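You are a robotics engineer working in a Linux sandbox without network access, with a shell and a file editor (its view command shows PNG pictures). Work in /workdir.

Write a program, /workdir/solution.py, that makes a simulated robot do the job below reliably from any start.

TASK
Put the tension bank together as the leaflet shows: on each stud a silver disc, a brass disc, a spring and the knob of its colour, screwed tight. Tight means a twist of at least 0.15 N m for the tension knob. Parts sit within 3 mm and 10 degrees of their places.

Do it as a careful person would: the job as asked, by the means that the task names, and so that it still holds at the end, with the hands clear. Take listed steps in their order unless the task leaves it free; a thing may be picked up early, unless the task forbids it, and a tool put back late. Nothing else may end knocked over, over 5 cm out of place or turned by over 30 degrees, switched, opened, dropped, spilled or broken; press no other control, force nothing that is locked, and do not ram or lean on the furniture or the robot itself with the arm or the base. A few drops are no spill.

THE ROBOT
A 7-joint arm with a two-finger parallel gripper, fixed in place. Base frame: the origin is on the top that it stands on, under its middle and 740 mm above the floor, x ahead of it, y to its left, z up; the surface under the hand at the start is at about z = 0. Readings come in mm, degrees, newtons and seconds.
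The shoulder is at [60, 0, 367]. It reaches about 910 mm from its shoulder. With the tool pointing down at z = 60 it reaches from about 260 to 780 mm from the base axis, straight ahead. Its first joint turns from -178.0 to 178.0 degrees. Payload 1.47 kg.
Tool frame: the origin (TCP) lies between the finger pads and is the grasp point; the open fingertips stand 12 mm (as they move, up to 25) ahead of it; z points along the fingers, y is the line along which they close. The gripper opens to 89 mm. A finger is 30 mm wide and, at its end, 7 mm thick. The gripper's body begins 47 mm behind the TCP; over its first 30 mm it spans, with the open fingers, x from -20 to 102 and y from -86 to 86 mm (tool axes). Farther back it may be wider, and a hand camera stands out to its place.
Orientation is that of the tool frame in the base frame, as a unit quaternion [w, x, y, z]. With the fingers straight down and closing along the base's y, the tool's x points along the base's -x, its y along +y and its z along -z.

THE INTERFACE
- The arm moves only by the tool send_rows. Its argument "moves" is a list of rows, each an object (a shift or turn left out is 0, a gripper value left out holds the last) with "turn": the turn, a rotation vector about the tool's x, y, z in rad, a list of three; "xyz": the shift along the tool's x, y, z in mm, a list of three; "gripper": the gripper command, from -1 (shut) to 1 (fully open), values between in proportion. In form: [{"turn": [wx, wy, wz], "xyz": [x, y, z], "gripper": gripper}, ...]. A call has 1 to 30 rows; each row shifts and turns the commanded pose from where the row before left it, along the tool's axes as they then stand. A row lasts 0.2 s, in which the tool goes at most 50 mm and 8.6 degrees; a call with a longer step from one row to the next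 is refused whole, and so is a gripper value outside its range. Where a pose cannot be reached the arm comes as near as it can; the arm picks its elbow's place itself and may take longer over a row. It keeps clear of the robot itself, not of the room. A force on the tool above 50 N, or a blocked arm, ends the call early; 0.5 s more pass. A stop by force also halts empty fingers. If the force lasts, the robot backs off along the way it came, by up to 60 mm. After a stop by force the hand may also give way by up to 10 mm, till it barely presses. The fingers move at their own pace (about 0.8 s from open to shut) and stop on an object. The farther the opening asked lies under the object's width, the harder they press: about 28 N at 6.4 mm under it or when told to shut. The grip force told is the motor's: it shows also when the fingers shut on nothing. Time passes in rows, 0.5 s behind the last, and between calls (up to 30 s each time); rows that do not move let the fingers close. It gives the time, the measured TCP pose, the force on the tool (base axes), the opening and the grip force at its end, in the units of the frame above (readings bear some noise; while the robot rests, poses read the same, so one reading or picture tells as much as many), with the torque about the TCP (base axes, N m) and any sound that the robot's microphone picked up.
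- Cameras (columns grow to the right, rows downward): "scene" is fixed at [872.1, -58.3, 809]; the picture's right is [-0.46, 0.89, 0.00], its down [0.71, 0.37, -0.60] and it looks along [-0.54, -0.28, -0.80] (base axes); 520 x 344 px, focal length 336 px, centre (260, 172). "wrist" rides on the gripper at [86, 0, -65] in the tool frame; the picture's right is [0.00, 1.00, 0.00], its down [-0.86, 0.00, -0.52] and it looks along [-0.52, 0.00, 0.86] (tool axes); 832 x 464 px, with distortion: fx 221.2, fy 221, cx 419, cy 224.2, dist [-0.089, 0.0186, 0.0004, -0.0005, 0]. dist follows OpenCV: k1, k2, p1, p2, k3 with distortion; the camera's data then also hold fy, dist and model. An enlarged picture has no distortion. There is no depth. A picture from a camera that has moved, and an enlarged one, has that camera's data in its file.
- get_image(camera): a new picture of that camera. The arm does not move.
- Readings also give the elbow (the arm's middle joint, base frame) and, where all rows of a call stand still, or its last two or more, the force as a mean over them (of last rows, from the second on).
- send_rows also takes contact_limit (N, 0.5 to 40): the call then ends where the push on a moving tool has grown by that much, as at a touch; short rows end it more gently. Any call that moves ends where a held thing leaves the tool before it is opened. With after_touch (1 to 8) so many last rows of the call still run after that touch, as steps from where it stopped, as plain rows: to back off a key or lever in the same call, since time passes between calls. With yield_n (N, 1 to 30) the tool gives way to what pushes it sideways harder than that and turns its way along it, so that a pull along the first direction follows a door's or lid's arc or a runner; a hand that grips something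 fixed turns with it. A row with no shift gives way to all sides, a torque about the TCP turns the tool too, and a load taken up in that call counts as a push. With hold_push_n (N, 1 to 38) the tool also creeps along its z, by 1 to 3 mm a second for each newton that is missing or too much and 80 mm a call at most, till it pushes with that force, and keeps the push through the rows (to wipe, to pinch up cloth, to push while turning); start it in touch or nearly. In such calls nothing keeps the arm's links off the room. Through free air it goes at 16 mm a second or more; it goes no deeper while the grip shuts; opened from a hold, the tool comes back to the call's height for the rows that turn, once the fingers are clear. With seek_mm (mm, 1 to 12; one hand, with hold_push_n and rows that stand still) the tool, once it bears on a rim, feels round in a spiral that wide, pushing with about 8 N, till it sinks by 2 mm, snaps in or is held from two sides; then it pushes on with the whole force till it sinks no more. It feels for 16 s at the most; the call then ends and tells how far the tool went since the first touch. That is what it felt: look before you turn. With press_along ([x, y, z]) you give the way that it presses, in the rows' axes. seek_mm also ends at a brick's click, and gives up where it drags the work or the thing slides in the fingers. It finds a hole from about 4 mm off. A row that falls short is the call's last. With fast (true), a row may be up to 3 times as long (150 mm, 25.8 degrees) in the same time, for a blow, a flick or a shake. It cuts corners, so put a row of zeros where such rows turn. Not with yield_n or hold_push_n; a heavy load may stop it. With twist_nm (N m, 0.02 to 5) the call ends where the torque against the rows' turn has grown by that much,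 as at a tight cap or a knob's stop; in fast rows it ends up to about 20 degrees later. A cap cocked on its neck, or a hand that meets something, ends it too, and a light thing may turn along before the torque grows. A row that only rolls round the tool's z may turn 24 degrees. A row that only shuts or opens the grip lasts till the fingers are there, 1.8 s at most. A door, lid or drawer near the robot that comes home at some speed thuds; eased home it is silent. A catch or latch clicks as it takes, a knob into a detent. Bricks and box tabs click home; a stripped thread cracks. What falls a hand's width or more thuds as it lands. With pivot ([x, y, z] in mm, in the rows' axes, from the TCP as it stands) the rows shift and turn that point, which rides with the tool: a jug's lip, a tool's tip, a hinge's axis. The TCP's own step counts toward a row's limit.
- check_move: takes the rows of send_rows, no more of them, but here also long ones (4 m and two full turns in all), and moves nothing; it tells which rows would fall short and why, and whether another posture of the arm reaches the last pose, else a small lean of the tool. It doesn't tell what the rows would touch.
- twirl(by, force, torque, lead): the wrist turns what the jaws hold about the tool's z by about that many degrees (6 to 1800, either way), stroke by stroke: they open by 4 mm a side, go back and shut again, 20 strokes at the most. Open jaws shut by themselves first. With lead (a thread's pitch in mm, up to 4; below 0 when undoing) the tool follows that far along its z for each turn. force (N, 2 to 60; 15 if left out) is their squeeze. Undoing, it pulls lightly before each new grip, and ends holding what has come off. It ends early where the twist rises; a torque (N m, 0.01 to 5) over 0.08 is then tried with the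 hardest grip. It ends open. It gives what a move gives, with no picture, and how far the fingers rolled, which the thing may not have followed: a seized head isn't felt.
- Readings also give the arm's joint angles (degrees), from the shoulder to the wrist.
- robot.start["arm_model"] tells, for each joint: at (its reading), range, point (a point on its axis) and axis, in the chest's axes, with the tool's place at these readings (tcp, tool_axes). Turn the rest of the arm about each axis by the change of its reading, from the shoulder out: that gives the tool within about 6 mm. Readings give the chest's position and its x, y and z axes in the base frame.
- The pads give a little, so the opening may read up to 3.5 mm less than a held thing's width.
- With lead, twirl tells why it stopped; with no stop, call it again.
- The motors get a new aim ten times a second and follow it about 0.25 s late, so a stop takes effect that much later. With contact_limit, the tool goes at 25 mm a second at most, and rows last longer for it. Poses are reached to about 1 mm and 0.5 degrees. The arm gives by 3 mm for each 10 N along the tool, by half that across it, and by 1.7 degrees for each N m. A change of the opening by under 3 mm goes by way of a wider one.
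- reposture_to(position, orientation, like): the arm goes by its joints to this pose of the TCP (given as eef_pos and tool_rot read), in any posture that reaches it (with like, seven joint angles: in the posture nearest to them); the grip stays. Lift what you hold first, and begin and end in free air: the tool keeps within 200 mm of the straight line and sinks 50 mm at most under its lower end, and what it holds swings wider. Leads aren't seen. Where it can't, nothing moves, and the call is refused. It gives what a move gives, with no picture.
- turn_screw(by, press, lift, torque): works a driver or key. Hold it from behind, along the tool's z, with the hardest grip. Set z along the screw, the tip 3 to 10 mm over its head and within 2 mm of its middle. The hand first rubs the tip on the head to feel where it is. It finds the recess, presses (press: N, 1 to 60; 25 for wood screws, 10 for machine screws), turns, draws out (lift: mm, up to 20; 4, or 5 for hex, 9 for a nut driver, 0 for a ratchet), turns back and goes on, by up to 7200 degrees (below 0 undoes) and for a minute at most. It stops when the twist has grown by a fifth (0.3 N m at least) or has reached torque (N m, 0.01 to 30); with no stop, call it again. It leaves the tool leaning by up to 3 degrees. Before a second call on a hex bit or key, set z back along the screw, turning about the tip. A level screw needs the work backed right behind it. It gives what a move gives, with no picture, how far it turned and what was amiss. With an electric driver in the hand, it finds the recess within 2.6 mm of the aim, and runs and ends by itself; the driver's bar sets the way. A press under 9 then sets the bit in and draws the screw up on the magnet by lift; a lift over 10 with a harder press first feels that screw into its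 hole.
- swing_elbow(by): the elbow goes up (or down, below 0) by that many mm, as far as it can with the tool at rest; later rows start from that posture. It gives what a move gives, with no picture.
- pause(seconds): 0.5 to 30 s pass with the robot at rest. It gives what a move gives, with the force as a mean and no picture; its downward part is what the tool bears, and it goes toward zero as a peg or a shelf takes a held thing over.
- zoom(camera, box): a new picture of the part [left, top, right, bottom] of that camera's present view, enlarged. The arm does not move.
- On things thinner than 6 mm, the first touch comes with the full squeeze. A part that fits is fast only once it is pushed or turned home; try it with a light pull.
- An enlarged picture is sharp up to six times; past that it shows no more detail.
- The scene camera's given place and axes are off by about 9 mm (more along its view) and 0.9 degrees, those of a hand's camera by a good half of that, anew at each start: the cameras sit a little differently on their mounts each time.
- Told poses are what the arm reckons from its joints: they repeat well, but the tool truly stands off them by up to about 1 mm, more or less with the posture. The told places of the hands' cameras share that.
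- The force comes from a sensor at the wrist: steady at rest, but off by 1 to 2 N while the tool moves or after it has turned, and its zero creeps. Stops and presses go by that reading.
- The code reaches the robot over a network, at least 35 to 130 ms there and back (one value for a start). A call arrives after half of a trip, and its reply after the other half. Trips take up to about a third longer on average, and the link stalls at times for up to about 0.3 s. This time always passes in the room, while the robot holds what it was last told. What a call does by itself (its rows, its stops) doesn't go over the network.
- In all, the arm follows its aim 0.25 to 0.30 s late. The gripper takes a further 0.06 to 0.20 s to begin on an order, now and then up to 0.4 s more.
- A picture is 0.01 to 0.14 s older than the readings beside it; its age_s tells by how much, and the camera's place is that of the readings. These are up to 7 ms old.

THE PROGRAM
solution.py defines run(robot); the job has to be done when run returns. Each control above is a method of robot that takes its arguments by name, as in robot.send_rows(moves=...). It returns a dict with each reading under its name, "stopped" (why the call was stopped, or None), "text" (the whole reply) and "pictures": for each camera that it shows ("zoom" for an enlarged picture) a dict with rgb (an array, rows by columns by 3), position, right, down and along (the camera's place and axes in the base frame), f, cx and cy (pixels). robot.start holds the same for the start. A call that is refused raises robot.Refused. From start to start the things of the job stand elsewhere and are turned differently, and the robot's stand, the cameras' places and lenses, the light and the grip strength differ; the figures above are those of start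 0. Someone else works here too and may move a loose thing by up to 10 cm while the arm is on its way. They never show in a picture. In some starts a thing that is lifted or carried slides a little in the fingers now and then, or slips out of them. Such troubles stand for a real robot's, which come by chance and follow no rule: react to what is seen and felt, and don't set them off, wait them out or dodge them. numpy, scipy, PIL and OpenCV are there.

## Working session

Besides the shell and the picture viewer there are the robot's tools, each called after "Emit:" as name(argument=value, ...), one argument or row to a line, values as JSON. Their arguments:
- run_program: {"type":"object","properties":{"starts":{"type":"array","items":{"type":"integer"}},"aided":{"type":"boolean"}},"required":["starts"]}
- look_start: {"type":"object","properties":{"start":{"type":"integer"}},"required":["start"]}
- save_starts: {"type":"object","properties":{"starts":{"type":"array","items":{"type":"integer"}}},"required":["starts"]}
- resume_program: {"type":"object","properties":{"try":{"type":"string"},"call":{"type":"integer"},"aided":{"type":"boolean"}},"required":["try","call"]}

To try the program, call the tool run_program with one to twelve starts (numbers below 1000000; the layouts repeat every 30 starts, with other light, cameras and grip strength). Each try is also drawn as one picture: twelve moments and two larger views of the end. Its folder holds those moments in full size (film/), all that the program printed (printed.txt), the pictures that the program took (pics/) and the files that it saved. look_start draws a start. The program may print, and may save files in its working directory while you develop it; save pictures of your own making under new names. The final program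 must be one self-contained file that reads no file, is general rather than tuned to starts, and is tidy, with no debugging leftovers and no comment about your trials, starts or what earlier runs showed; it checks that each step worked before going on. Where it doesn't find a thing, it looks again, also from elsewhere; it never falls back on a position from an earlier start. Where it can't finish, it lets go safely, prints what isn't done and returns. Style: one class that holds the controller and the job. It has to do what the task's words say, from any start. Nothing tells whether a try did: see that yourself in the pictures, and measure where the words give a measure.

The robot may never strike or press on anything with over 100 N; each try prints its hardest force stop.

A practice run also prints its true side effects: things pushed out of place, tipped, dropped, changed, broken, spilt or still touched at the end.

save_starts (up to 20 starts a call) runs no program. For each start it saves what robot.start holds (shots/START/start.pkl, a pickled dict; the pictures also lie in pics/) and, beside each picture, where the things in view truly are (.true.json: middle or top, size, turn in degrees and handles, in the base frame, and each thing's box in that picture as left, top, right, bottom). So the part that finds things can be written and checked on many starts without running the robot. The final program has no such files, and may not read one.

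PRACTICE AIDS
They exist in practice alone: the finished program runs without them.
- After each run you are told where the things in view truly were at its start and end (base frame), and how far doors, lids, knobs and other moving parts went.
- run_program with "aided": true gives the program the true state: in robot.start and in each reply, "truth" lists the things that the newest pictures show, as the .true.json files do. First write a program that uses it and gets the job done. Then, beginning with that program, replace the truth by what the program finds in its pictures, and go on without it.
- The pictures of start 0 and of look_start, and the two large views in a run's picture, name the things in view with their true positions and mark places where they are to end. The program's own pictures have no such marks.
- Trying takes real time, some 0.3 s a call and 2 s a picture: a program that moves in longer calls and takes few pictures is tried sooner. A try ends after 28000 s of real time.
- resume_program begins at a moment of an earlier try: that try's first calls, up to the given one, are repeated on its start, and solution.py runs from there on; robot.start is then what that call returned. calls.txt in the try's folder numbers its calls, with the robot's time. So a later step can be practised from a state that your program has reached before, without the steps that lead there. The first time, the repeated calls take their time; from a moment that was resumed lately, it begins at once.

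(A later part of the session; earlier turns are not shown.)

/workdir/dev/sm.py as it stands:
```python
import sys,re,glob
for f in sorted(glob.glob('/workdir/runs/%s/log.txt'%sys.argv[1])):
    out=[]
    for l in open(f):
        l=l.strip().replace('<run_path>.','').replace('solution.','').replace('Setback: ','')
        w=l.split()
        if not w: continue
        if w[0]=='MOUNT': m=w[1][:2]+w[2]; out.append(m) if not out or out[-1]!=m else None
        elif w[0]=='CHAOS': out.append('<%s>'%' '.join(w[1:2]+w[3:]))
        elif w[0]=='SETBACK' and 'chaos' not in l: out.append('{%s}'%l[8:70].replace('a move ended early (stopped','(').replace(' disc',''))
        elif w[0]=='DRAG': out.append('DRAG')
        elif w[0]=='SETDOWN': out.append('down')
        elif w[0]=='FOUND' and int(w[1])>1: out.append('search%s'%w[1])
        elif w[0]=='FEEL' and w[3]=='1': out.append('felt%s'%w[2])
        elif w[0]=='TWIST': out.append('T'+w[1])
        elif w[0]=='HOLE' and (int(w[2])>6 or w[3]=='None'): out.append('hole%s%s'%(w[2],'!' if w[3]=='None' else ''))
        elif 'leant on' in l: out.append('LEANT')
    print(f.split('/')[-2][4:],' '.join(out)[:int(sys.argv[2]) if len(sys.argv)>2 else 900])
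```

Emit:
run_program(
  starts=[121,1060,1015,1090,1006,1046,1012,1051,71,117,73,90],
  aided=true,
)

```text
start 121: the program ran to its end; ended at 705 s after 505 calls; force stops 0; side effects: none; picture: runs/030_start121/film.png
truly, at the start (base frame, mm): lower tension disc middle [403.0, 191.0, 19.0], turned -45.0 degrees; upper tension disc middle [679.0, -85.0, 19.0], turned -45.0 degrees; cone spring middle [462.0, -139.0, 16.0], turned -3.0 degrees; lower tension disc middle [357.0, 237.0, 19.0], turned -45.0 degrees; upper tension disc middle [725.0, -131.0, 19.0], turned -45.0 degrees; cone spring middle [392.0, -132.0, 16.0], turned -141.0 degrees; lower tension disc middle [357.0, 145.0, 19.0], turned -45.0 degrees; upper tension disc middle [633.0, -131.0, 19.0], turned -45.0 degrees; cone spring middle [416.0, -57.0, 16.0], turned 147.0 degrees; lower tension disc middle [311.0, 191.0, 19.0], turned -45.0 degrees; upper tension disc middle [679.0, -177.0, 19.0], turned -45.0 degrees; cone spring middle [489.0, 100.0, 16.0], turned 124.0 degrees; tension knob middle [693.0, -266.0, 16.0], turned 79.0 degrees; tension knob middle [590.0, 21.0, 16.0], turned -83.0 degrees; tension knob middle [317.0, -98.0, 16.0], turned 20.0 degrees; tension knob middle [617.0, -240.0, 16.0], turned -140.0 degrees
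truly, at the end (base frame, mm): lower tension disc middle [503.0, -30.0, 31.0], turned -80.0 degrees; upper tension disc middle [458.0, 16.0, 36.0], turned -36.0 degrees; cone spring middle [459.0, 16.0, 46.0], turned 25.0 degrees; lower tension disc middle [458.0, 16.0, 31.0], turned -78.0 degrees; upper tension disc middle [549.0, -76.0, 36.0], turned -44.0 degrees; cone spring middle [505.0, -30.0, 46.0], turned -117.0 degrees; lower tension disc middle [549.0, -76.0, 31.0], turned -104.0 degrees; upper tension disc middle [504.0, -30.0, 36.0], turned -36.0 degrees; cone spring middle [550.0, -75.0, 46.0], turned -166.0 degrees; lower tension disc middle [412.0, 62.0, 31.0], turned -70.0 degrees; upper tension disc middle [412.0, 62.0, 36.0], turned -18.0 degrees; cone spring middle [413.0, 62.0, 46.0], turned 124.0 degrees; tension knob middle [412.0, 62.0, 68.0], turned 112.0 degrees; tension knob middle [458.0, 16.0, 68.0], turned -82.0 degrees; tension knob middle [504.0, -30.0, 68.0], turned 38.0 degrees; tension knob middle [550.0, -76.0, 68.0], turned -125.0 degrees
The tension bank is assembled and tight.

start 1060: the program ran to its end; ended at 915 s after 597 calls; force stops 0; side effects: none; picture: runs/030_start1060/film.png
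truly, at the start (base frame, mm): lower tension disc middle [686.0, 92.0, 19.0], turned -135.0 degrees; upper tension disc middle [410.0, -184.0, 19.0], turned -135.0 degrees; cone spring middle [460.0, 146.0, 16.0], turned 19.0 degrees; lower tension disc middle [732.0, 138.0, 19.0], turned -135.0 degrees; upper tension disc middle [364.0, -230.0, 19.0], turned -135.0 degrees; cone spring middle [263.0, 113.0, 8.0], turned -88.0 degrees; lower tension disc middle [640.0, 138.0, 19.0], turned -135.0 degrees; upper tension disc middle [364.0, -138.0, 19.0], turned -135.0 degrees; cone spring middle [398.0, 151.0, 16.0], turned -167.0 degrees; lower tension disc middle [686.0, 184.0, 19.0], turned -135.0 degrees; upper tension disc middle [318.0, -184.0, 19.0], turned -135.0 degrees; cone spring middle [502.0, 324.0, 8.0], turned 46.0 degrees; tension knob middle [436.0, -375.0, 8.0], turned -1.0 degrees; tension knob middle [198.0, -171.0, 16.0], turned 38.0 degrees; tension knob middle [453.0, 84.0, 16.0], turned 167.0 degrees; tension knob middle [287.0, -45.0, 16.0], turned -79.0 degrees
truly, at the end (base frame, mm): lower tension disc middle [465.0, -9.0, 31.0], turned 170.0 degrees; upper tension disc middle [511.0, 37.0, 36.0], turned -143.0 degrees; cone spring middle [512.0, 37.0, 46.0], turned 4.0 degrees; lower tension disc middle [511.0, 37.0, 31.0], turned 174.0 degrees; upper tension disc middle [557.0, 83.0, 36.0], turned -41.0 degrees; cone spring middle [420.0, -56.0, 46.0], turned -76.0 degrees; lower tension disc middle [419.0, -55.0, 31.0], turned 159.0 degrees; upper tension disc middle [418.0, -55.0, 36.0], turned -81.0 degrees; cone spring middle [467.0, -9.0, 46.0], turned 157.0 degrees; lower tension disc middle [558.0, 83.0, 31.0], turned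 -99.0 degrees; upper tension disc middle [465.0, -9.0, 36.0], turned -152.0 degrees; cone spring middle [558.0, 83.0, 46.0], turned 92.0 degrees; tension knob middle [557.0, 83.0, 68.0], turned 54.0 degrees; tension knob middle [511.0, 37.0, 68.0], turned 95.0 degrees; tension knob middle [465.0, -9.0, 68.0], turned -167.0 degrees; tension knob middle [419.0, -55.0, 68.0], turned -83.0 degrees
The tension bank is assembled and tight.

start 1015: the program ran to its end; ended at 1073 s after 697 calls; force stops 0; side effects: none; picture: runs/030_start1015/film.png
truly, at the start (base frame, mm): lower tension disc middle [200.0, 420.0, 19.0], turned 0.0 degrees; upper tension disc middle [590.0, 420.0, 19.0], turned 0.0 degrees; cone spring middle [265.0, 193.0, 16.0], turned 100.0 degrees; lower tension disc middle [135.0, 420.0, 19.0], turned 0.0 degrees; upper tension disc middle [655.0, 420.0, 19.0], turned 0.0 degrees; cone spring middle [36.0, 357.0, 16.0], turned -88.0 degrees; lower tension disc middle [200.0, 355.0, 19.0], turned 0.0 degrees; upper tension disc middle [590.0, 355.0, 19.0], turned 0.0 degrees; cone spring middle [392.0, 148.0, 16.0], turned -136.0 degrees; lower tension disc middle [135.0, 355.0, 19.0], turned 0.0 degrees; upper tension disc middle [655.0, 355.0, 19.0], turned 0.0 degrees; cone spring middle [77.0, 268.0, 16.0], turned -7.0 degrees; tension knob middle [718.0, 304.0, 16.0], turned 122.0 degrees; tension knob middle [321.0, 230.0, 16.0], turned 8.0 degrees; tension knob middle [593.0, 135.0, 11.0], turned 111.0 degrees; tension knob middle [490.0, 208.0, 16.0], turned 81.0 degrees
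truly, at the end (base frame, mm): lower tension disc middle [428.0, 334.0, 31.0], turned -31.0 degrees; upper tension disc middle [297.0, 335.0, 36.0], turned 11.0 degrees; cone spring middle [428.0, 336.0, 46.0], turned 110.0 degrees; lower tension disc middle [298.0, 336.0, 31.0], turned -18.0 degrees; upper tension disc middle [428.0, 335.0, 36.0], turned 5.0 degrees; cone spring middle [492.0, 335.0, 46.0], turned 16.0 degrees; lower tension disc middle [493.0, 335.0, 31.0], turned -34.0 degrees; upper tension disc middle [363.0, 335.0, 36.0], turned 3.0 degrees; cone spring middle [299.0, 335.0, 46.0], turned -104.0 degrees; lower tension disc middle [363.0, 335.0, 31.0], turned -57.0 degrees; upper tension disc middle [493.0, 335.0, 36.0], turned 7.0 degrees; tension knob middle [298.0, 335.0, 68.0], turned 129.0 degrees; tension knob middle [363.0, 335.0, 68.0], turned -1.0 degrees; tension knob middle [428.0, 335.0, 68.0], turned 64.0 degrees; tension knob middle [493.0, 335.0, 68.0], turned 92.0 degrees; tension bank middle [395.0, 335.0, 38.0], turned 0.0 degrees
The tension bank is assembled and tight.

start 1090: the program ran to its end; ended at 939 s after 651 calls; force stops 0; side effects: none; picture: runs/030_start1090/film.png
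truly, at the start (base frame, mm): lower tension disc middle [686.0, 92.0, 19.0], turned -135.0 degrees; upper tension disc middle [410.0, -184.0, 19.0], turned -135.0 degrees; cone spring middle [460.0, 146.0, 16.0], turned 19.0 degrees; lower tension disc middle [732.0, 138.0, 19.0], turned -135.0 degrees; upper tension disc middle [364.0, -230.0, 19.0], turned -135.0 degrees; cone spring middle [263.0, 113.0, 8.0], turned -88.0 degrees; lower tension disc middle [640.0, 138.0, 19.0], turned -135.0 degrees; upper tension disc middle [364.0, -138.0, 19.0], turned -135.0 degrees; cone spring middle [398.0, 151.0, 16.0], turned -167.0 degrees; lower tension disc middle [686.0, 184.0, 19.0], turned -135.0 degrees; upper tension disc middle [318.0, -184.0, 19.0], turned -135.0 degrees; cone spring middle [502.0, 324.0, 8.0], turned 46.0 degrees; tension knob middle [436.0, -375.0, 8.0], turned -1.0 degrees; tension knob middle [198.0, -171.0, 16.0], turned 38.0 degrees; tension knob middle [453.0, 84.0, 16.0], turned 167.0 degrees; tension knob middle [287.0, -45.0, 16.0], turned -79.0 degrees
truly, at the end (base frame, mm): lower tension disc middle [465.0, -9.0, 31.0], turned 175.0 degrees; upper tension disc middle [465.0, -9.0, 36.0], turned -151.0 degrees; cone spring middle [466.0, -9.0, 46.0], turned -24.0 degrees; lower tension disc middle [511.0, 37.0, 31.0], turned 180.0 degrees; upper tension disc middle [557.0, 82.0, 36.0], turned -48.0 degrees; cone spring middle [420.0, -55.0, 46.0], turned 151.0 degrees; lower tension disc middle [419.0, -55.0, 31.0], turned 158.0 degrees; upper tension disc middle [419.0, -55.0, 36.0], turned 82.0 degrees; cone spring middle [512.0, 37.0, 46.0], turned 161.0 degrees; lower tension disc middle [557.0, 82.0, 31.0], turned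 -99.0 degrees; upper tension disc middle [511.0, 36.0, 36.0], turned -131.0 degrees; cone spring middle [556.0, 82.0, 46.0], turned 99.0 degrees; tension knob middle [557.0, 83.0, 62.0], turned 59.0 degrees; tension knob middle [511.0, 37.0, 68.0], turned 97.0 degrees; tension knob middle [465.0, -9.0, 68.0], turned -167.0 degrees; tension knob middle [419.0, -55.0, 68.0], turned -82.0 degrees
The tension bank is assembled and tight.

start 1006: the program ran to its end; ended at 652 s after 389 calls; force stops 0; side effects: none; picture: runs/030_start1006/film.png
truly, at the start (base frame, mm): lower tension disc middle [350.0, 320.0, 19.0], turned 0.0 degrees; upper tension disc middle [740.0, 320.0, 19.0], turned 0.0 degrees; cone spring middle [217.0, 281.0, 16.0], turned 165.0 degrees; lower tension disc middle [285.0, 320.0, 19.0], turned 0.0 degrees; upper tension disc middle [805.0, 320.0, 19.0], turned 0.0 degrees; cone spring middle [440.0, 97.0, 16.0], turned 32.0 degrees; lower tension disc middle [350.0, 255.0, 19.0], turned 0.0 degrees; upper tension disc middle [740.0, 255.0, 19.0], turned 0.0 degrees; cone spring middle [506.0, 11.0, 8.0], turned 73.0 degrees; lower tension disc middle [285.0, 255.0, 19.0], turned 0.0 degrees; upper tension disc middle [805.0, 255.0, 19.0], turned 0.0 degrees; cone spring middle [489.0, 140.0, 16.0], turned -88.0 degrees; tension knob middle [531.0, 97.0, 16.0], turned 154.0 degrees; tension knob middle [540.0, 321.0, 16.0], turned -118.0 degrees; tension knob middle [621.0, 357.0, 16.0], turned 54.0 degrees; tension knob middle [670.0, -91.0, 8.0], turned 121.0 degrees
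truly, at the end (base frame, mm): lower tension disc middle [513.0, 235.0, 31.0], turned -15.0 degrees; upper tension disc middle [513.0, 235.0, 36.0], turned 2.0 degrees; lower tension disc middle [577.0, 235.0, 31.0], turned -27.0 degrees; upper tension disc middle [577.0, 235.0, 36.0], turned 3.0 degrees; cone spring middle [440.0, 97.0, 16.0], turned 32.0 degrees; lower tension disc middle [642.0, 235.0, 31.0], turned -25.0 degrees; cone spring middle [506.0, 11.0, 8.0], turned 73.0 degrees; upper tension disc middle [629.0, 186.0, 22.0], turned 36.0 degrees; cone spring middle [489.0, 140.0, 16.0], turned -88.0 degrees; tension knob middle [531.0, 97.0, 16.0], turned 154.0 degrees; tension knob middle [540.0, 321.0, 16.0], turned -118.0 degrees; tension knob middle [621.0, 357.0, 16.0], turned 54.0 degrees; tension knob middle [670.0, -91.0, 8.0], turned 121.0 degrees; tension bank board middle [545.0, 205.0, 10.0], turned 0.0 degrees; tension bank middle [545.0, 235.0, 38.0], turned 0.0 degrees
GAVE UP mount ('brass', 3)
ABORTED

start 1046: the program ran to its end; ended at 871 s after 680 calls; force stops 0; side effects: tension lower0 is still touched; picture: runs/030_start1046/film.png
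truly, at the start (base frame, mm): lower tension disc middle [420.0, 550.0, 19.0], turned -90.0 degrees; upper tension disc middle [420.0, 160.0, 19.0], turned -90.0 degrees; cone spring middle [146.0, 250.0, 16.0], turned 38.0 degrees; lower tension disc middle [420.0, 615.0, 19.0], turned -90.0 degrees; upper tension disc middle [420.0, 95.0, 19.0], turned -90.0 degrees; cone spring middle [256.0, 292.0, 16.0], turned 134.0 degrees; lower tension disc middle [355.0, 550.0, 19.0], turned -90.0 degrees; upper tension disc middle [355.0, 160.0, 19.0], turned -90.0 degrees; cone spring middle [154.0, 393.0, 16.0], turned 29.0 degrees; lower tension disc middle [355.0, 615.0, 19.0], turned -90.0 degrees; upper tension disc middle [355.0, 95.0, 19.0], turned -90.0 degrees; cone spring middle [207.0, 337.0, 16.0], turned 151.0 degrees; tension knob middle [577.0, 109.0, 8.0], turned 72.0 degrees; tension knob middle [261.0, 445.0, 16.0], turned -72.0 degrees; tension knob middle [351.0, 18.0, 16.0], turned -102.0 degrees; tension knob middle [445.0, 218.0, 16.0], turned 164.0 degrees
truly, at the end (base frame, mm): lower tension disc middle [185.0, 594.0, 99.0], turned 143.0 degrees; upper tension disc middle [420.0, 160.0, 19.0], turned -90.0 degrees; cone spring middle [146.0, 250.0, 16.0], turned 38.0 degrees; lower tension disc middle [179.0, 507.0, 11.0], turned -58.0 degrees; lower tension disc middle [355.0, 550.0, 19.0], turned -90.0 degrees; cone spring middle [154.0, 393.0, 16.0], turned 29.0 degrees; lower tension disc middle [325.0, 451.0, 31.0], turned 14.0 degrees; tension knob middle [577.0, 109.0, 8.0], turned 72.0 degrees; tension knob middle [261.0, 445.0, 16.0], turned -72.0 degrees; tension knob middle [351.0, 18.0, 16.0], turned -102.0 degrees; tension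 knob middle [445.0, 218.0, 16.0], turned 164.0 degrees; tension bank board middle [305.0, 355.0, 10.0], turned -90.0 degrees; tension bank middle [329.0, 354.0, 38.0], turned -87.0 degrees; tension bank leaflet middle [583.0, 409.0, 133.0], turned -89.0 degrees
ABORTED

start 1012: the program ran to its end; ended at 860 s after 551 calls; force stops 0; side effects: none; picture: runs/030_start1012/film.png
truly, at the start (base frame, mm): lower tension disc middle [403.0, 191.0, 19.0], turned -45.0 degrees; upper tension disc middle [679.0, -85.0, 19.0], turned -45.0 degrees; cone spring middle [591.0, 49.0, 16.0], turned 158.0 degrees; lower tension disc middle [357.0, 237.0, 19.0], turned -45.0 degrees; upper tension disc middle [725.0, -131.0, 19.0], turned -45.0 degrees; cone spring middle [359.0, -92.0, 16.0], turned -96.0 degrees; lower tension disc middle [357.0, 145.0, 19.0], turned -45.0 degrees; upper tension disc middle [633.0, -131.0, 19.0], turned -45.0 degrees; cone spring middle [261.0, 233.0, 16.0], turned -43.0 degrees; lower tension disc middle [311.0, 191.0, 19.0], turned -45.0 degrees; upper tension disc middle [679.0, -177.0, 19.0], turned -45.0 degrees; cone spring middle [190.0, -10.0, 8.0], turned 44.0 degrees; tension knob middle [791.0, -178.0, 16.0], turned 133.0 degrees; tension knob middle [617.0, -176.0, 16.0], turned 136.0 degrees; tension knob middle [629.0, -318.0, 16.0], turned 78.0 degrees; tension knob middle [482.0, -301.0, 8.0], turned -14.0 degrees
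truly, at the end (base frame, mm): lower tension disc middle [457.0, 16.0, 31.0], turned -81.0 degrees; upper tension disc middle [412.0, 62.0, 36.0], turned -28.0 degrees; cone spring middle [413.0, 62.0, 46.0], turned 167.0 degrees; lower tension disc middle [412.0, 62.0, 31.0], turned -70.0 degrees; upper tension disc middle [457.0, 16.0, 36.0], turned -120.0 degrees; cone spring middle [459.0, 16.0, 46.0], turned -73.0 degrees; lower tension disc middle [550.0, -76.0, 31.0], turned -82.0 degrees; upper tension disc middle [503.0, -30.0, 36.0], turned -86.0 degrees; cone spring middle [551.0, -76.0, 46.0], turned -75.0 degrees; lower tension disc middle [503.0, -30.0, 31.0], turned -83.0 degrees; upper tension disc middle [550.0, -76.0, 36.0], turned -6.0 degrees; cone spring middle [505.0, -30.0, 46.0], turned 107.0 degrees; tension knob middle [412.0, 62.0, 62.0], turned 108.0 degrees; tension knob middle [458.0, 16.0, 68.0], turned 121.0 degrees; tension knob middle [504.0, -30.0, 68.0], turned 101.0 degrees; tension knob middle [550.0, -76.0, 68.0], turned -67.0 degrees
The tension bank is assembled and tight.

start 1051: the program ran to its end; ended at 762 s after 549 calls; force stops 0; side effects: none; picture: runs/030_start1051/film.png
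truly, at the start (base frame, mm): lower tension disc middle [403.0, 191.0, 19.0], turned -45.0 degrees; upper tension disc middle [679.0, -85.0, 19.0], turned -45.0 degrees; cone spring middle [462.0, -139.0, 16.0], turned -3.0 degrees; lower tension disc middle [357.0, 237.0, 19.0], turned -45.0 degrees; upper tension disc middle [725.0, -131.0, 19.0], turned -45.0 degrees; cone spring middle [392.0, -132.0, 16.0], turned -141.0 degrees; lower tension disc middle [357.0, 145.0, 19.0], turned -45.0 degrees; upper tension disc middle [633.0, -131.0, 19.0], turned -45.0 degrees; cone spring middle [416.0, -57.0, 16.0], turned 147.0 degrees; lower tension disc middle [311.0, 191.0, 19.0], turned -45.0 degrees; upper tension disc middle [679.0, -177.0, 19.0], turned -45.0 degrees; cone spring middle [489.0, 100.0, 16.0], turned 124.0 degrees; tension knob middle [693.0, -266.0, 16.0], turned 78.0 degrees; tension knob middle [590.0, 21.0, 16.0], turned -83.0 degrees; tension knob middle [317.0, -98.0, 16.0], turned 20.0 degrees; tension knob middle [617.0, -240.0, 16.0], turned -140.0 degrees
truly, at the end (base frame, mm): lower tension disc middle [412.0, 62.0, 31.0], turned -66.0 degrees; upper tension disc middle [504.0, -30.0, 36.0], turned -44.0 degrees; cone spring middle [551.0, -76.0, 46.0], turned -32.0 degrees; lower tension disc middle [550.0, -76.0, 31.0], turned 20.0 degrees; upper tension disc middle [550.0, -76.0, 36.0], turned -45.0 degrees; cone spring middle [459.0, 16.0, 46.0], turned -111.0 degrees; lower tension disc middle [504.0, -30.0, 31.0], turned -83.0 degrees; upper tension disc middle [458.0, 16.0, 36.0], turned -31.0 degrees; cone spring middle [413.0, 62.0, 46.0], turned 167.0 degrees; lower tension disc middle [458.0, 16.0, 31.0], turned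 -75.0 degrees; upper tension disc middle [412.0, 62.0, 36.0], turned -18.0 degrees; cone spring middle [505.0, -30.0, 46.0], turned 107.0 degrees; tension knob middle [412.0, 62.0, 68.0], turned 114.0 degrees; tension knob middle [458.0, 16.0, 68.0], turned -83.0 degrees; tension knob middle [504.0, -30.0, 68.0], turned 47.0 degrees; tension knob middle [550.0, -76.0, 68.0], turned -124.0 degrees
The tension bank is assembled and tight.

start 71: the program ran to its end; ended at 842 s after 566 calls; force stops 0; side effects: none; picture: runs/030_start71/film.png
truly, at the start (base frame, mm): lower tension disc middle [250.0, 420.0, 19.0], turned 0.0 degrees; upper tension disc middle [640.0, 420.0, 19.0], turned 0.0 degrees; cone spring middle [399.0, 127.0, 8.0], turned -60.0 degrees; lower tension disc middle [185.0, 420.0, 19.0], turned 0.0 degrees; upper tension disc middle [705.0, 420.0, 19.0], turned 0.0 degrees; cone spring middle [376.0, 415.0, 16.0], turned -23.0 degrees; lower tension disc middle [250.0, 355.0, 19.0], turned 0.0 degrees; upper tension disc middle [640.0, 355.0, 19.0], turned 0.0 degrees; cone spring middle [138.0, 478.0, 8.0], turned -5.0 degrees; lower tension disc middle [185.0, 355.0, 19.0], turned 0.0 degrees; upper tension disc middle [705.0, 355.0, 19.0], turned 0.0 degrees; cone spring middle [212.0, 275.0, 16.0], turned 47.0 degrees; tension knob middle [491.0, 438.0, 16.0], turned 69.0 degrees; tension knob middle [482.0, 232.0, 16.0], turned 120.0 degrees; tension knob middle [733.0, 285.0, 16.0], turned -66.0 degrees; tension knob middle [568.0, 444.0, 16.0], turned 55.0 degrees
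truly, at the end (base frame, mm): lower tension disc middle [413.0, 335.0, 31.0], turned -26.0 degrees; upper tension disc middle [348.0, 335.0, 36.0], turned 2.0 degrees; cone spring middle [412.0, 336.0, 46.0], turned -114.0 degrees; lower tension disc middle [348.0, 335.0, 31.0], turned -28.0 degrees; upper tension disc middle [413.0, 335.0, 36.0], turned -130.0 degrees; cone spring middle [348.0, 336.0, 46.0], turned -18.0 degrees; lower tension disc middle [543.0, 334.0, 31.0], turned -28.0 degrees; upper tension disc middle [478.0, 335.0, 36.0], turned 8.0 degrees; cone spring middle [543.0, 335.0, 46.0], turned -49.0 degrees; lower tension disc middle [477.0, 335.0, 31.0], turned -35.0 degrees; upper tension disc middle [543.0, 335.0, 36.0], turned 6.0 degrees; cone spring middle [478.0, 334.0, 46.0], turned 15.0 degrees; tension knob middle [348.0, 335.0, 68.0], turned 68.0 degrees; tension knob middle [413.0, 335.0, 68.0], turned 135.0 degrees; tension knob middle [478.0, 335.0, 68.0], turned -51.0 degrees; tension knob middle [543.0, 335.0, 68.0], turned 49.0 degrees
The tension bank is assembled and tight.

start 117: the program ran to its end; ended at 1071 s after 625 calls; force stops 0; side effects: tension knob yellow on the floor; picture: runs/030_start117/film.png
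truly, at the start (base frame, mm): lower tension disc middle [403.0, 191.0, 19.0], turned -45.0 degrees; upper tension disc middle [679.0, -85.0, 19.0], turned -45.0 degrees; cone spring middle [451.0, -107.0, 16.0], turned 74.0 degrees; lower tension disc middle [357.0, 237.0, 19.0], turned -45.0 degrees; upper tension disc middle [725.0, -131.0, 19.0], turned -45.0 degrees; cone spring middle [547.0, 45.0, 16.0], turned 76.0 degrees; lower tension disc middle [357.0, 145.0, 19.0], turned -45.0 degrees; upper tension disc middle [633.0, -131.0, 19.0], turned -45.0 degrees; cone spring middle [398.0, 284.0, 8.0], turned -155.0 degrees; lower tension disc middle [311.0, 191.0, 19.0], turned -45.0 degrees; upper tension disc middle [679.0, -177.0, 19.0], turned -45.0 degrees; cone spring middle [335.0, 38.0, 16.0], turned -65.0 degrees; tension knob middle [512.0, -185.0, 16.0], turned -57.0 degrees; tension knob middle [513.0, -267.0, 16.0], turned 74.0 degrees; tension knob middle [583.0, -168.0, 16.0], turned -35.0 degrees; tension knob middle [761.0, -219.0, 16.0], turned -14.0 degrees
truly, at the end (base frame, mm): lower tension disc middle [412.0, 61.0, 31.0], turned -65.0 degrees; upper tension disc middle [412.0, 62.0, 36.0], turned -29.0 degrees; cone spring middle [459.0, 17.0, 46.0], turned 178.0 degrees; lower tension disc middle [458.0, 16.0, 31.0], turned -67.0 degrees; upper tension disc middle [549.0, -76.0, 36.0], turned -43.0 degrees; cone spring middle [412.0, 60.0, 46.0], turned 72.0 degrees; lower tension disc middle [504.0, -30.0, 31.0], turned -79.0 degrees; upper tension disc middle [504.0, -30.0, 36.0], turned -37.0 degrees; cone spring middle [550.0, -76.0, 46.0], turned 148.0 degrees; lower tension disc middle [550.0, -76.0, 31.0], turned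 -136.0 degrees; upper tension disc middle [458.0, 16.0, 36.0], turned -26.0 degrees; cone spring middle [505.0, -30.0, 46.0], turned -116.0 degrees; tension knob middle [513.0, -267.0, 16.0], turned 74.0 degrees; tension knob middle [583.0, -168.0, 16.0], turned -35.0 degrees; tension knob middle [761.0, -219.0, 16.0], turned -14.0 degrees; tension bank board middle [460.0, -28.0, 10.0], turned -45.0 degrees
GAVE UP mount ('yellow', 0)
ABORTED

start 73: the program ran to its end; ended at 772 s after 535 calls; force stops 0; side effects: none; picture: runs/030_start73/film.png
truly, at the start (base frame, mm): lower tension disc middle [250.0, 420.0, 19.0], turned 0.0 degrees; upper tension disc middle [640.0, 420.0, 19.0], turned 0.0 degrees; cone spring middle [195.0, 290.0, 16.0], turned 156.0 degrees; lower tension disc middle [185.0, 420.0, 19.0], turned 0.0 degrees; upper tension disc middle [705.0, 420.0, 19.0], turned 0.0 degrees; cone spring middle [270.0, 179.0, 16.0], turned -141.0 degrees; lower tension disc middle [250.0, 355.0, 19.0], turned 0.0 degrees; upper tension disc middle [640.0, 355.0, 19.0], turned 0.0 degrees; cone spring middle [524.0, 186.0, 16.0], turned 115.0 degrees; lower tension disc middle [185.0, 355.0, 19.0], turned 0.0 degrees; upper tension disc middle [705.0, 355.0, 19.0], turned 0.0 degrees; tension knob middle [574.0, 419.0, 16.0], turned -93.0 degrees; tension knob middle [355.0, 251.0, 16.0], turned 142.0 degrees; tension knob middle [414.0, 175.0, 16.0], turned -47.0 degrees; tension knob middle [529.0, 455.0, 16.0], turned -1.0 degrees; tension bank board middle [445.0, 305.0, 10.0], turned 0.0 degrees
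truly, at the end (base frame, mm): lower tension disc middle [478.0, 335.0, 31.0], turned -36.0 degrees; upper tension disc middle [348.0, 335.0, 36.0], turned 11.0 degrees; cone spring middle [478.0, 336.0, 46.0], turned 130.0 degrees; lower tension disc middle [348.0, 335.0, 31.0], turned -26.0 degrees; upper tension disc middle [478.0, 335.0, 36.0], turned -3.0 degrees; cone spring middle [544.0, 335.0, 46.0], turned -151.0 degrees; lower tension disc middle [413.0, 335.0, 31.0], turned -18.0 degrees; upper tension disc middle [413.0, 335.0, 36.0], turned 27.0 degrees; cone spring middle [347.0, 336.0, 46.0], turned 143.0 degrees; lower tension disc middle [542.0, 335.0, 31.0], turned -45.0 degrees; upper tension disc middle [542.0, 335.0, 36.0], turned 21.0 degrees; cone spring middle [412.0, 335.0, 46.0], turned -24.0 degrees; tension knob middle [347.0, 335.0, 68.0], turned -87.0 degrees; tension knob middle [412.0, 335.0, 68.0], turned 148.0 degrees; tension knob middle [477.0, 335.0, 68.0], turned -36.0 degrees; tension knob middle [542.0, 335.0, 68.0], turned -13.0 degrees
The tension bank is assembled and tight.

start 90: the program ran to its end; ended at 1031 s after 700 calls; force stops 0; side effects: none; picture: runs/030_start90/film.png
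truly, at the start (base frame, mm): lower tension disc middle [550.0, -420.0, 19.0], turned 180.0 degrees; upper tension disc middle [160.0, -420.0, 19.0], turned 180.0 degrees; cone spring middle [361.0, -261.0, 16.0], turned 65.0 degrees; lower tension disc middle [615.0, -420.0, 19.0], turned 180.0 degrees; upper tension disc middle [95.0, -420.0, 19.0], turned 180.0 degrees; cone spring middle [391.0, -452.0, 16.0], turned -107.0 degrees; lower tension disc middle [550.0, -355.0, 19.0], turned 180.0 degrees; upper tension disc middle [160.0, -355.0, 19.0], turned 180.0 degrees; cone spring middle [348.0, -200.0, 16.0], turned -58.0 degrees; lower tension disc middle [615.0, -355.0, 19.0], turned 180.0 degrees; upper tension disc middle [95.0, -355.0, 19.0], turned 180.0 degrees; cone spring middle [652.0, -128.0, 8.0], turned -55.0 degrees; tension knob middle [231.0, -420.0, 16.0], turned 140.0 degrees; tension knob middle [162.0, -163.0, 16.0], turned 163.0 degrees; tension knob middle [9.0, -435.0, 16.0], turned -42.0 degrees; tension knob middle [282.0, -425.0, 16.0], turned -114.0 degrees
truly, at the end (base frame, mm): lower tension disc middle [258.0, -335.0, 31.0], turned -82.0 degrees; upper tension disc middle [388.0, -335.0, 36.0], turned 171.0 degrees; cone spring middle [388.0, -336.0, 46.0], turned 83.0 degrees; lower tension disc middle [387.0, -335.0, 31.0], turned 130.0 degrees; upper tension disc middle [452.0, -335.0, 36.0], turned -71.0 degrees; cone spring middle [322.0, -336.0, 46.0], turned -119.0 degrees; lower tension disc middle [322.0, -335.0, 31.0], turned 121.0 degrees; upper tension disc middle [322.0, -335.0, 36.0], turned 158.0 degrees; cone spring middle [258.0, -337.0, 46.0], turned -81.0 degrees; lower tension disc middle [453.0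, -335.0, 31.0], turned 129.0 degrees; upper tension disc middle [258.0, -335.0, 36.0], turned 172.0 degrees; cone spring middle [453.0, -336.0, 46.0], turned -10.0 degrees; tension knob middle [452.0, -335.0, 68.0], turned 155.0 degrees; tension knob middle [387.0, -335.0, 68.0], turned 177.0 degrees; tension knob middle [322.0, -335.0, 68.0], turned 2.0 degrees; tension knob middle [257.0, -335.0, 68.0], turned -108.0 degrees
The tension bank is assembled and tight.
```

```bash
cd /workdir; python3 dev/sm.py '030*' 800; grep -h "^BACK\|^ELBOW" runs/030*/log.txt | tr '\n' ' '
```

```text
start1006 si0 si1 si2 si3 br0 br1 br2 <drop> br2 down br2 br3 <drop> br3 {what looked like a brass is a yellow knob} br3 {what looked like a brass is a yellow knob} br3 search20
start1012 si0 si1 si2 si3 br0 br1 <drop> br1 {found no way to take a brass} br1 {found no way to take a brass} br1 DRAG br1 br2 br3 <drop> br3 hole12 sp0 sp1 sp2 <drop> sp2 sp3 ye0 {a move ended early (the held thing left the tool; the commande} ye0 gr1 re2 bl3
start1015 si0 si1 <drop> si1 si2 si3 br0 br1 br2 br3 sp0 sp1 sp2 <drop> sp2 sp3 <drop> sp3 down sp3 ye0 <drop> ye0 down ye0 down ye0 gr1 <drop> gr1 down gr1 re2 bl3
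start1046 si0 <drop> si0 down si0 down si0 down si0 si1 <drop> si1 {a silver has moved, or is hidden from over it} si1 {a move ended early (it was hindered)} si1 {NoneType: None} {found no way to take a silver} si1 {found no way to take a silver} si1 {a green knob is not where it was} si1 down {found no free place for a silver} down si1 {NoneType: None} down {found no free place for a silver} down si1 {NoneType: None} down {found no free place for a silver} down si1 {NoneType: None} down {found no free place for a silver}
start1051 si0 {what looked like a silver is a brass} si0 hole7 si1 si2 si3 <drop> si3 br0 br1 br2 br3 sp0 sp1 sp2 sp3 {a spring slipped out} search2 sp3 ye0 gr1 re2 hole8 bl3 hole9
start1060 si0 hole7 si1 si2 si3 br0 br1 br2 br3 {what looked like a brass is a yellow knob} br3 <drop> br3 {a brass has moved, or is hidden from over it} br3 {a brass is not where it was} br3 {the fingers did not close across a brass} br3 sp0 sp1 sp2 <drop> sp2 sp3 down sp3 down sp3 ye0 down ye0 gr1 re2 bl3
start1090 si0 si1 hole7 si2 si3 br0 br1 <drop> br1 br2 {what looked like a brass is a yellow knob} br2 br3 <drop> br3 sp0 sp1 <drop> sp1 down sp1 sp2 sp3 ye0 <drop> ye0 down ye0 {a yellow knob is not on its stud} ye0 gr1 re2 bl3
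start117 si0 si1 <drop> si1 si2 si3 <drop> si3 br0 br1 br2 br3 sp0 sp1 <drop> sp1 down search6 sp1 sp2 <drop> sp2 sp3 ye0 <drop> search20 ye0 search20
start121 si0 {what looked like a silver is a brass} si0 si1 si2 si3 <drop> si3 br0 br1 br2 br3 sp0 sp1 <drop> sp1 sp2 sp3 down sp3 ye0 gr1 re2 bl3
start71 si0 si1 si2 si3 br0 br1 <drop> br1 down {a move ended early (the held thing left the tool; the commande} br1 br2 br3 sp0 sp1 sp2 sp3 <drop> sp3 {found no way to take a spring} sp3 {found no way to take a spring} sp3 DRAG sp3 ye0 gr1 re2 bl3
start73 si0 si1 si2 si3 br0 br1 <drop> br1 br2 br3 sp0 sp1 sp2 sp3 {a move ended early (the held thing left the tool; the commande} search3 sp3 {found no way to take a spring} sp3 {found no way to take a spring} sp3 down search2 sp3 down sp3 ye0 gr1 re2 bl3
start90 si0 si1 si2 si3 <drop> si3 br0 <drop> br0 br1 br2 <drop> br2 down br2 down {a move ended early (the held thing left the tool; the commande} br2 {NoneType: None} down br2 down br2 down br2 down br2 br3 sp0 sp1 sp2 sp3 {a spring has moved, or is hidden from over it} sp3 {a spring is not where it was} sp3 ye0 gr1 re2 bl3
BACK 100 BACK 60 BACK 140 BACK 80 ELBOW ELBOW ELBOW ELBOW ELBOW ELBOW ELBOW ELBOW ELBOW ELBOW ELBOW ELBOW ELBOW ELBOW ELBOW ELBOW ELBOW ELBOW ELBOW ELBOW ELBOW ELBOW ELBOW ELBOW ELBOW ELBOW ELBOW ELBOW ELBOW ELBOW ELBOW ELBOW ELBOW ELBOW ELBOW ELBOW ELBOW ELBOW ELBOW ELBOW ELBOW ELBOW ELBOW ELBOW ELBOW ELBOW ELBOW ELBOW ELBOW ELBOW ELBOW ELBOW ELBOW ELBOW ELBOW ELBOW ELBOW ELBOW ELBOW ELBOW ELBOW ELBOW ELBOW ELBOW ELBOW ELBOW ELBOW ELBOW ELBOW ELBOW ELBOW ELBOW ELBOW ELBOW ELBOW ELBOW ELBOW ELBOW ELBOW ELBOW ELBOW ELBOW ELBOW ELBOW ELBOW ELBOW ELBOW ELBOW ELBOW ELBOW ELBOW ELBOW ELBOW ELBOW ELBOW ELBOW ELBOW ELBOW ELBOW ELBOW ELBOW ELBOW ELBOW ELBOW ELBOW ELBOW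 ELBOW ELBOW ELBOW ELBOW ELBOW ELBOW ELBOW ELBOW ELBOW ELBOW ELBOW ELBOW ELBOW ELBOW ELBOW ELBOW ELBOW ELBOW ELBOW ELBOW ELBOW ELBOW ELBOW ELBOW ELBOW ELBOW ELBOW ELBOW ELBOW ELBOW ELBOW ELBOW ELBOW ELBOW ELBOW ELBOW ELBOW ELBOW ELBOW ELBOW ELBOW ELBOW ELBOW ELBOW ELBOW ELBOW ELBOW ELBOW ELBOW ELBOW ELBOW ELBOW ELBOW ELBOW ELBOW ELBOW ELBOW ELBOW ELBOW ELBOW ELBOW ELBOW ELBOW ELBOW ELBOW ELBOW ELBOW ELBOW ELBOW ELBOW ELBOW ELBOW ELBOW ELBOW ELBOW ELBOW ELBOW ELBOW ELBOW ELBOW ELBOW ELBOW ELBOW ELBOW ELBOW ELBOW ELBOW ELBOW ELBOW ELBOW ELBOW ELBOW ELBOW ELBOW ELBOW ELBOW ELBOW ELBOW ELBOW ELBOW ELBOW ELBOW BACK 0 ELBOW BACK 80 BACK 20 BACK 0 BACK 60 BACK 0 BACK 0 BACK 0 
```

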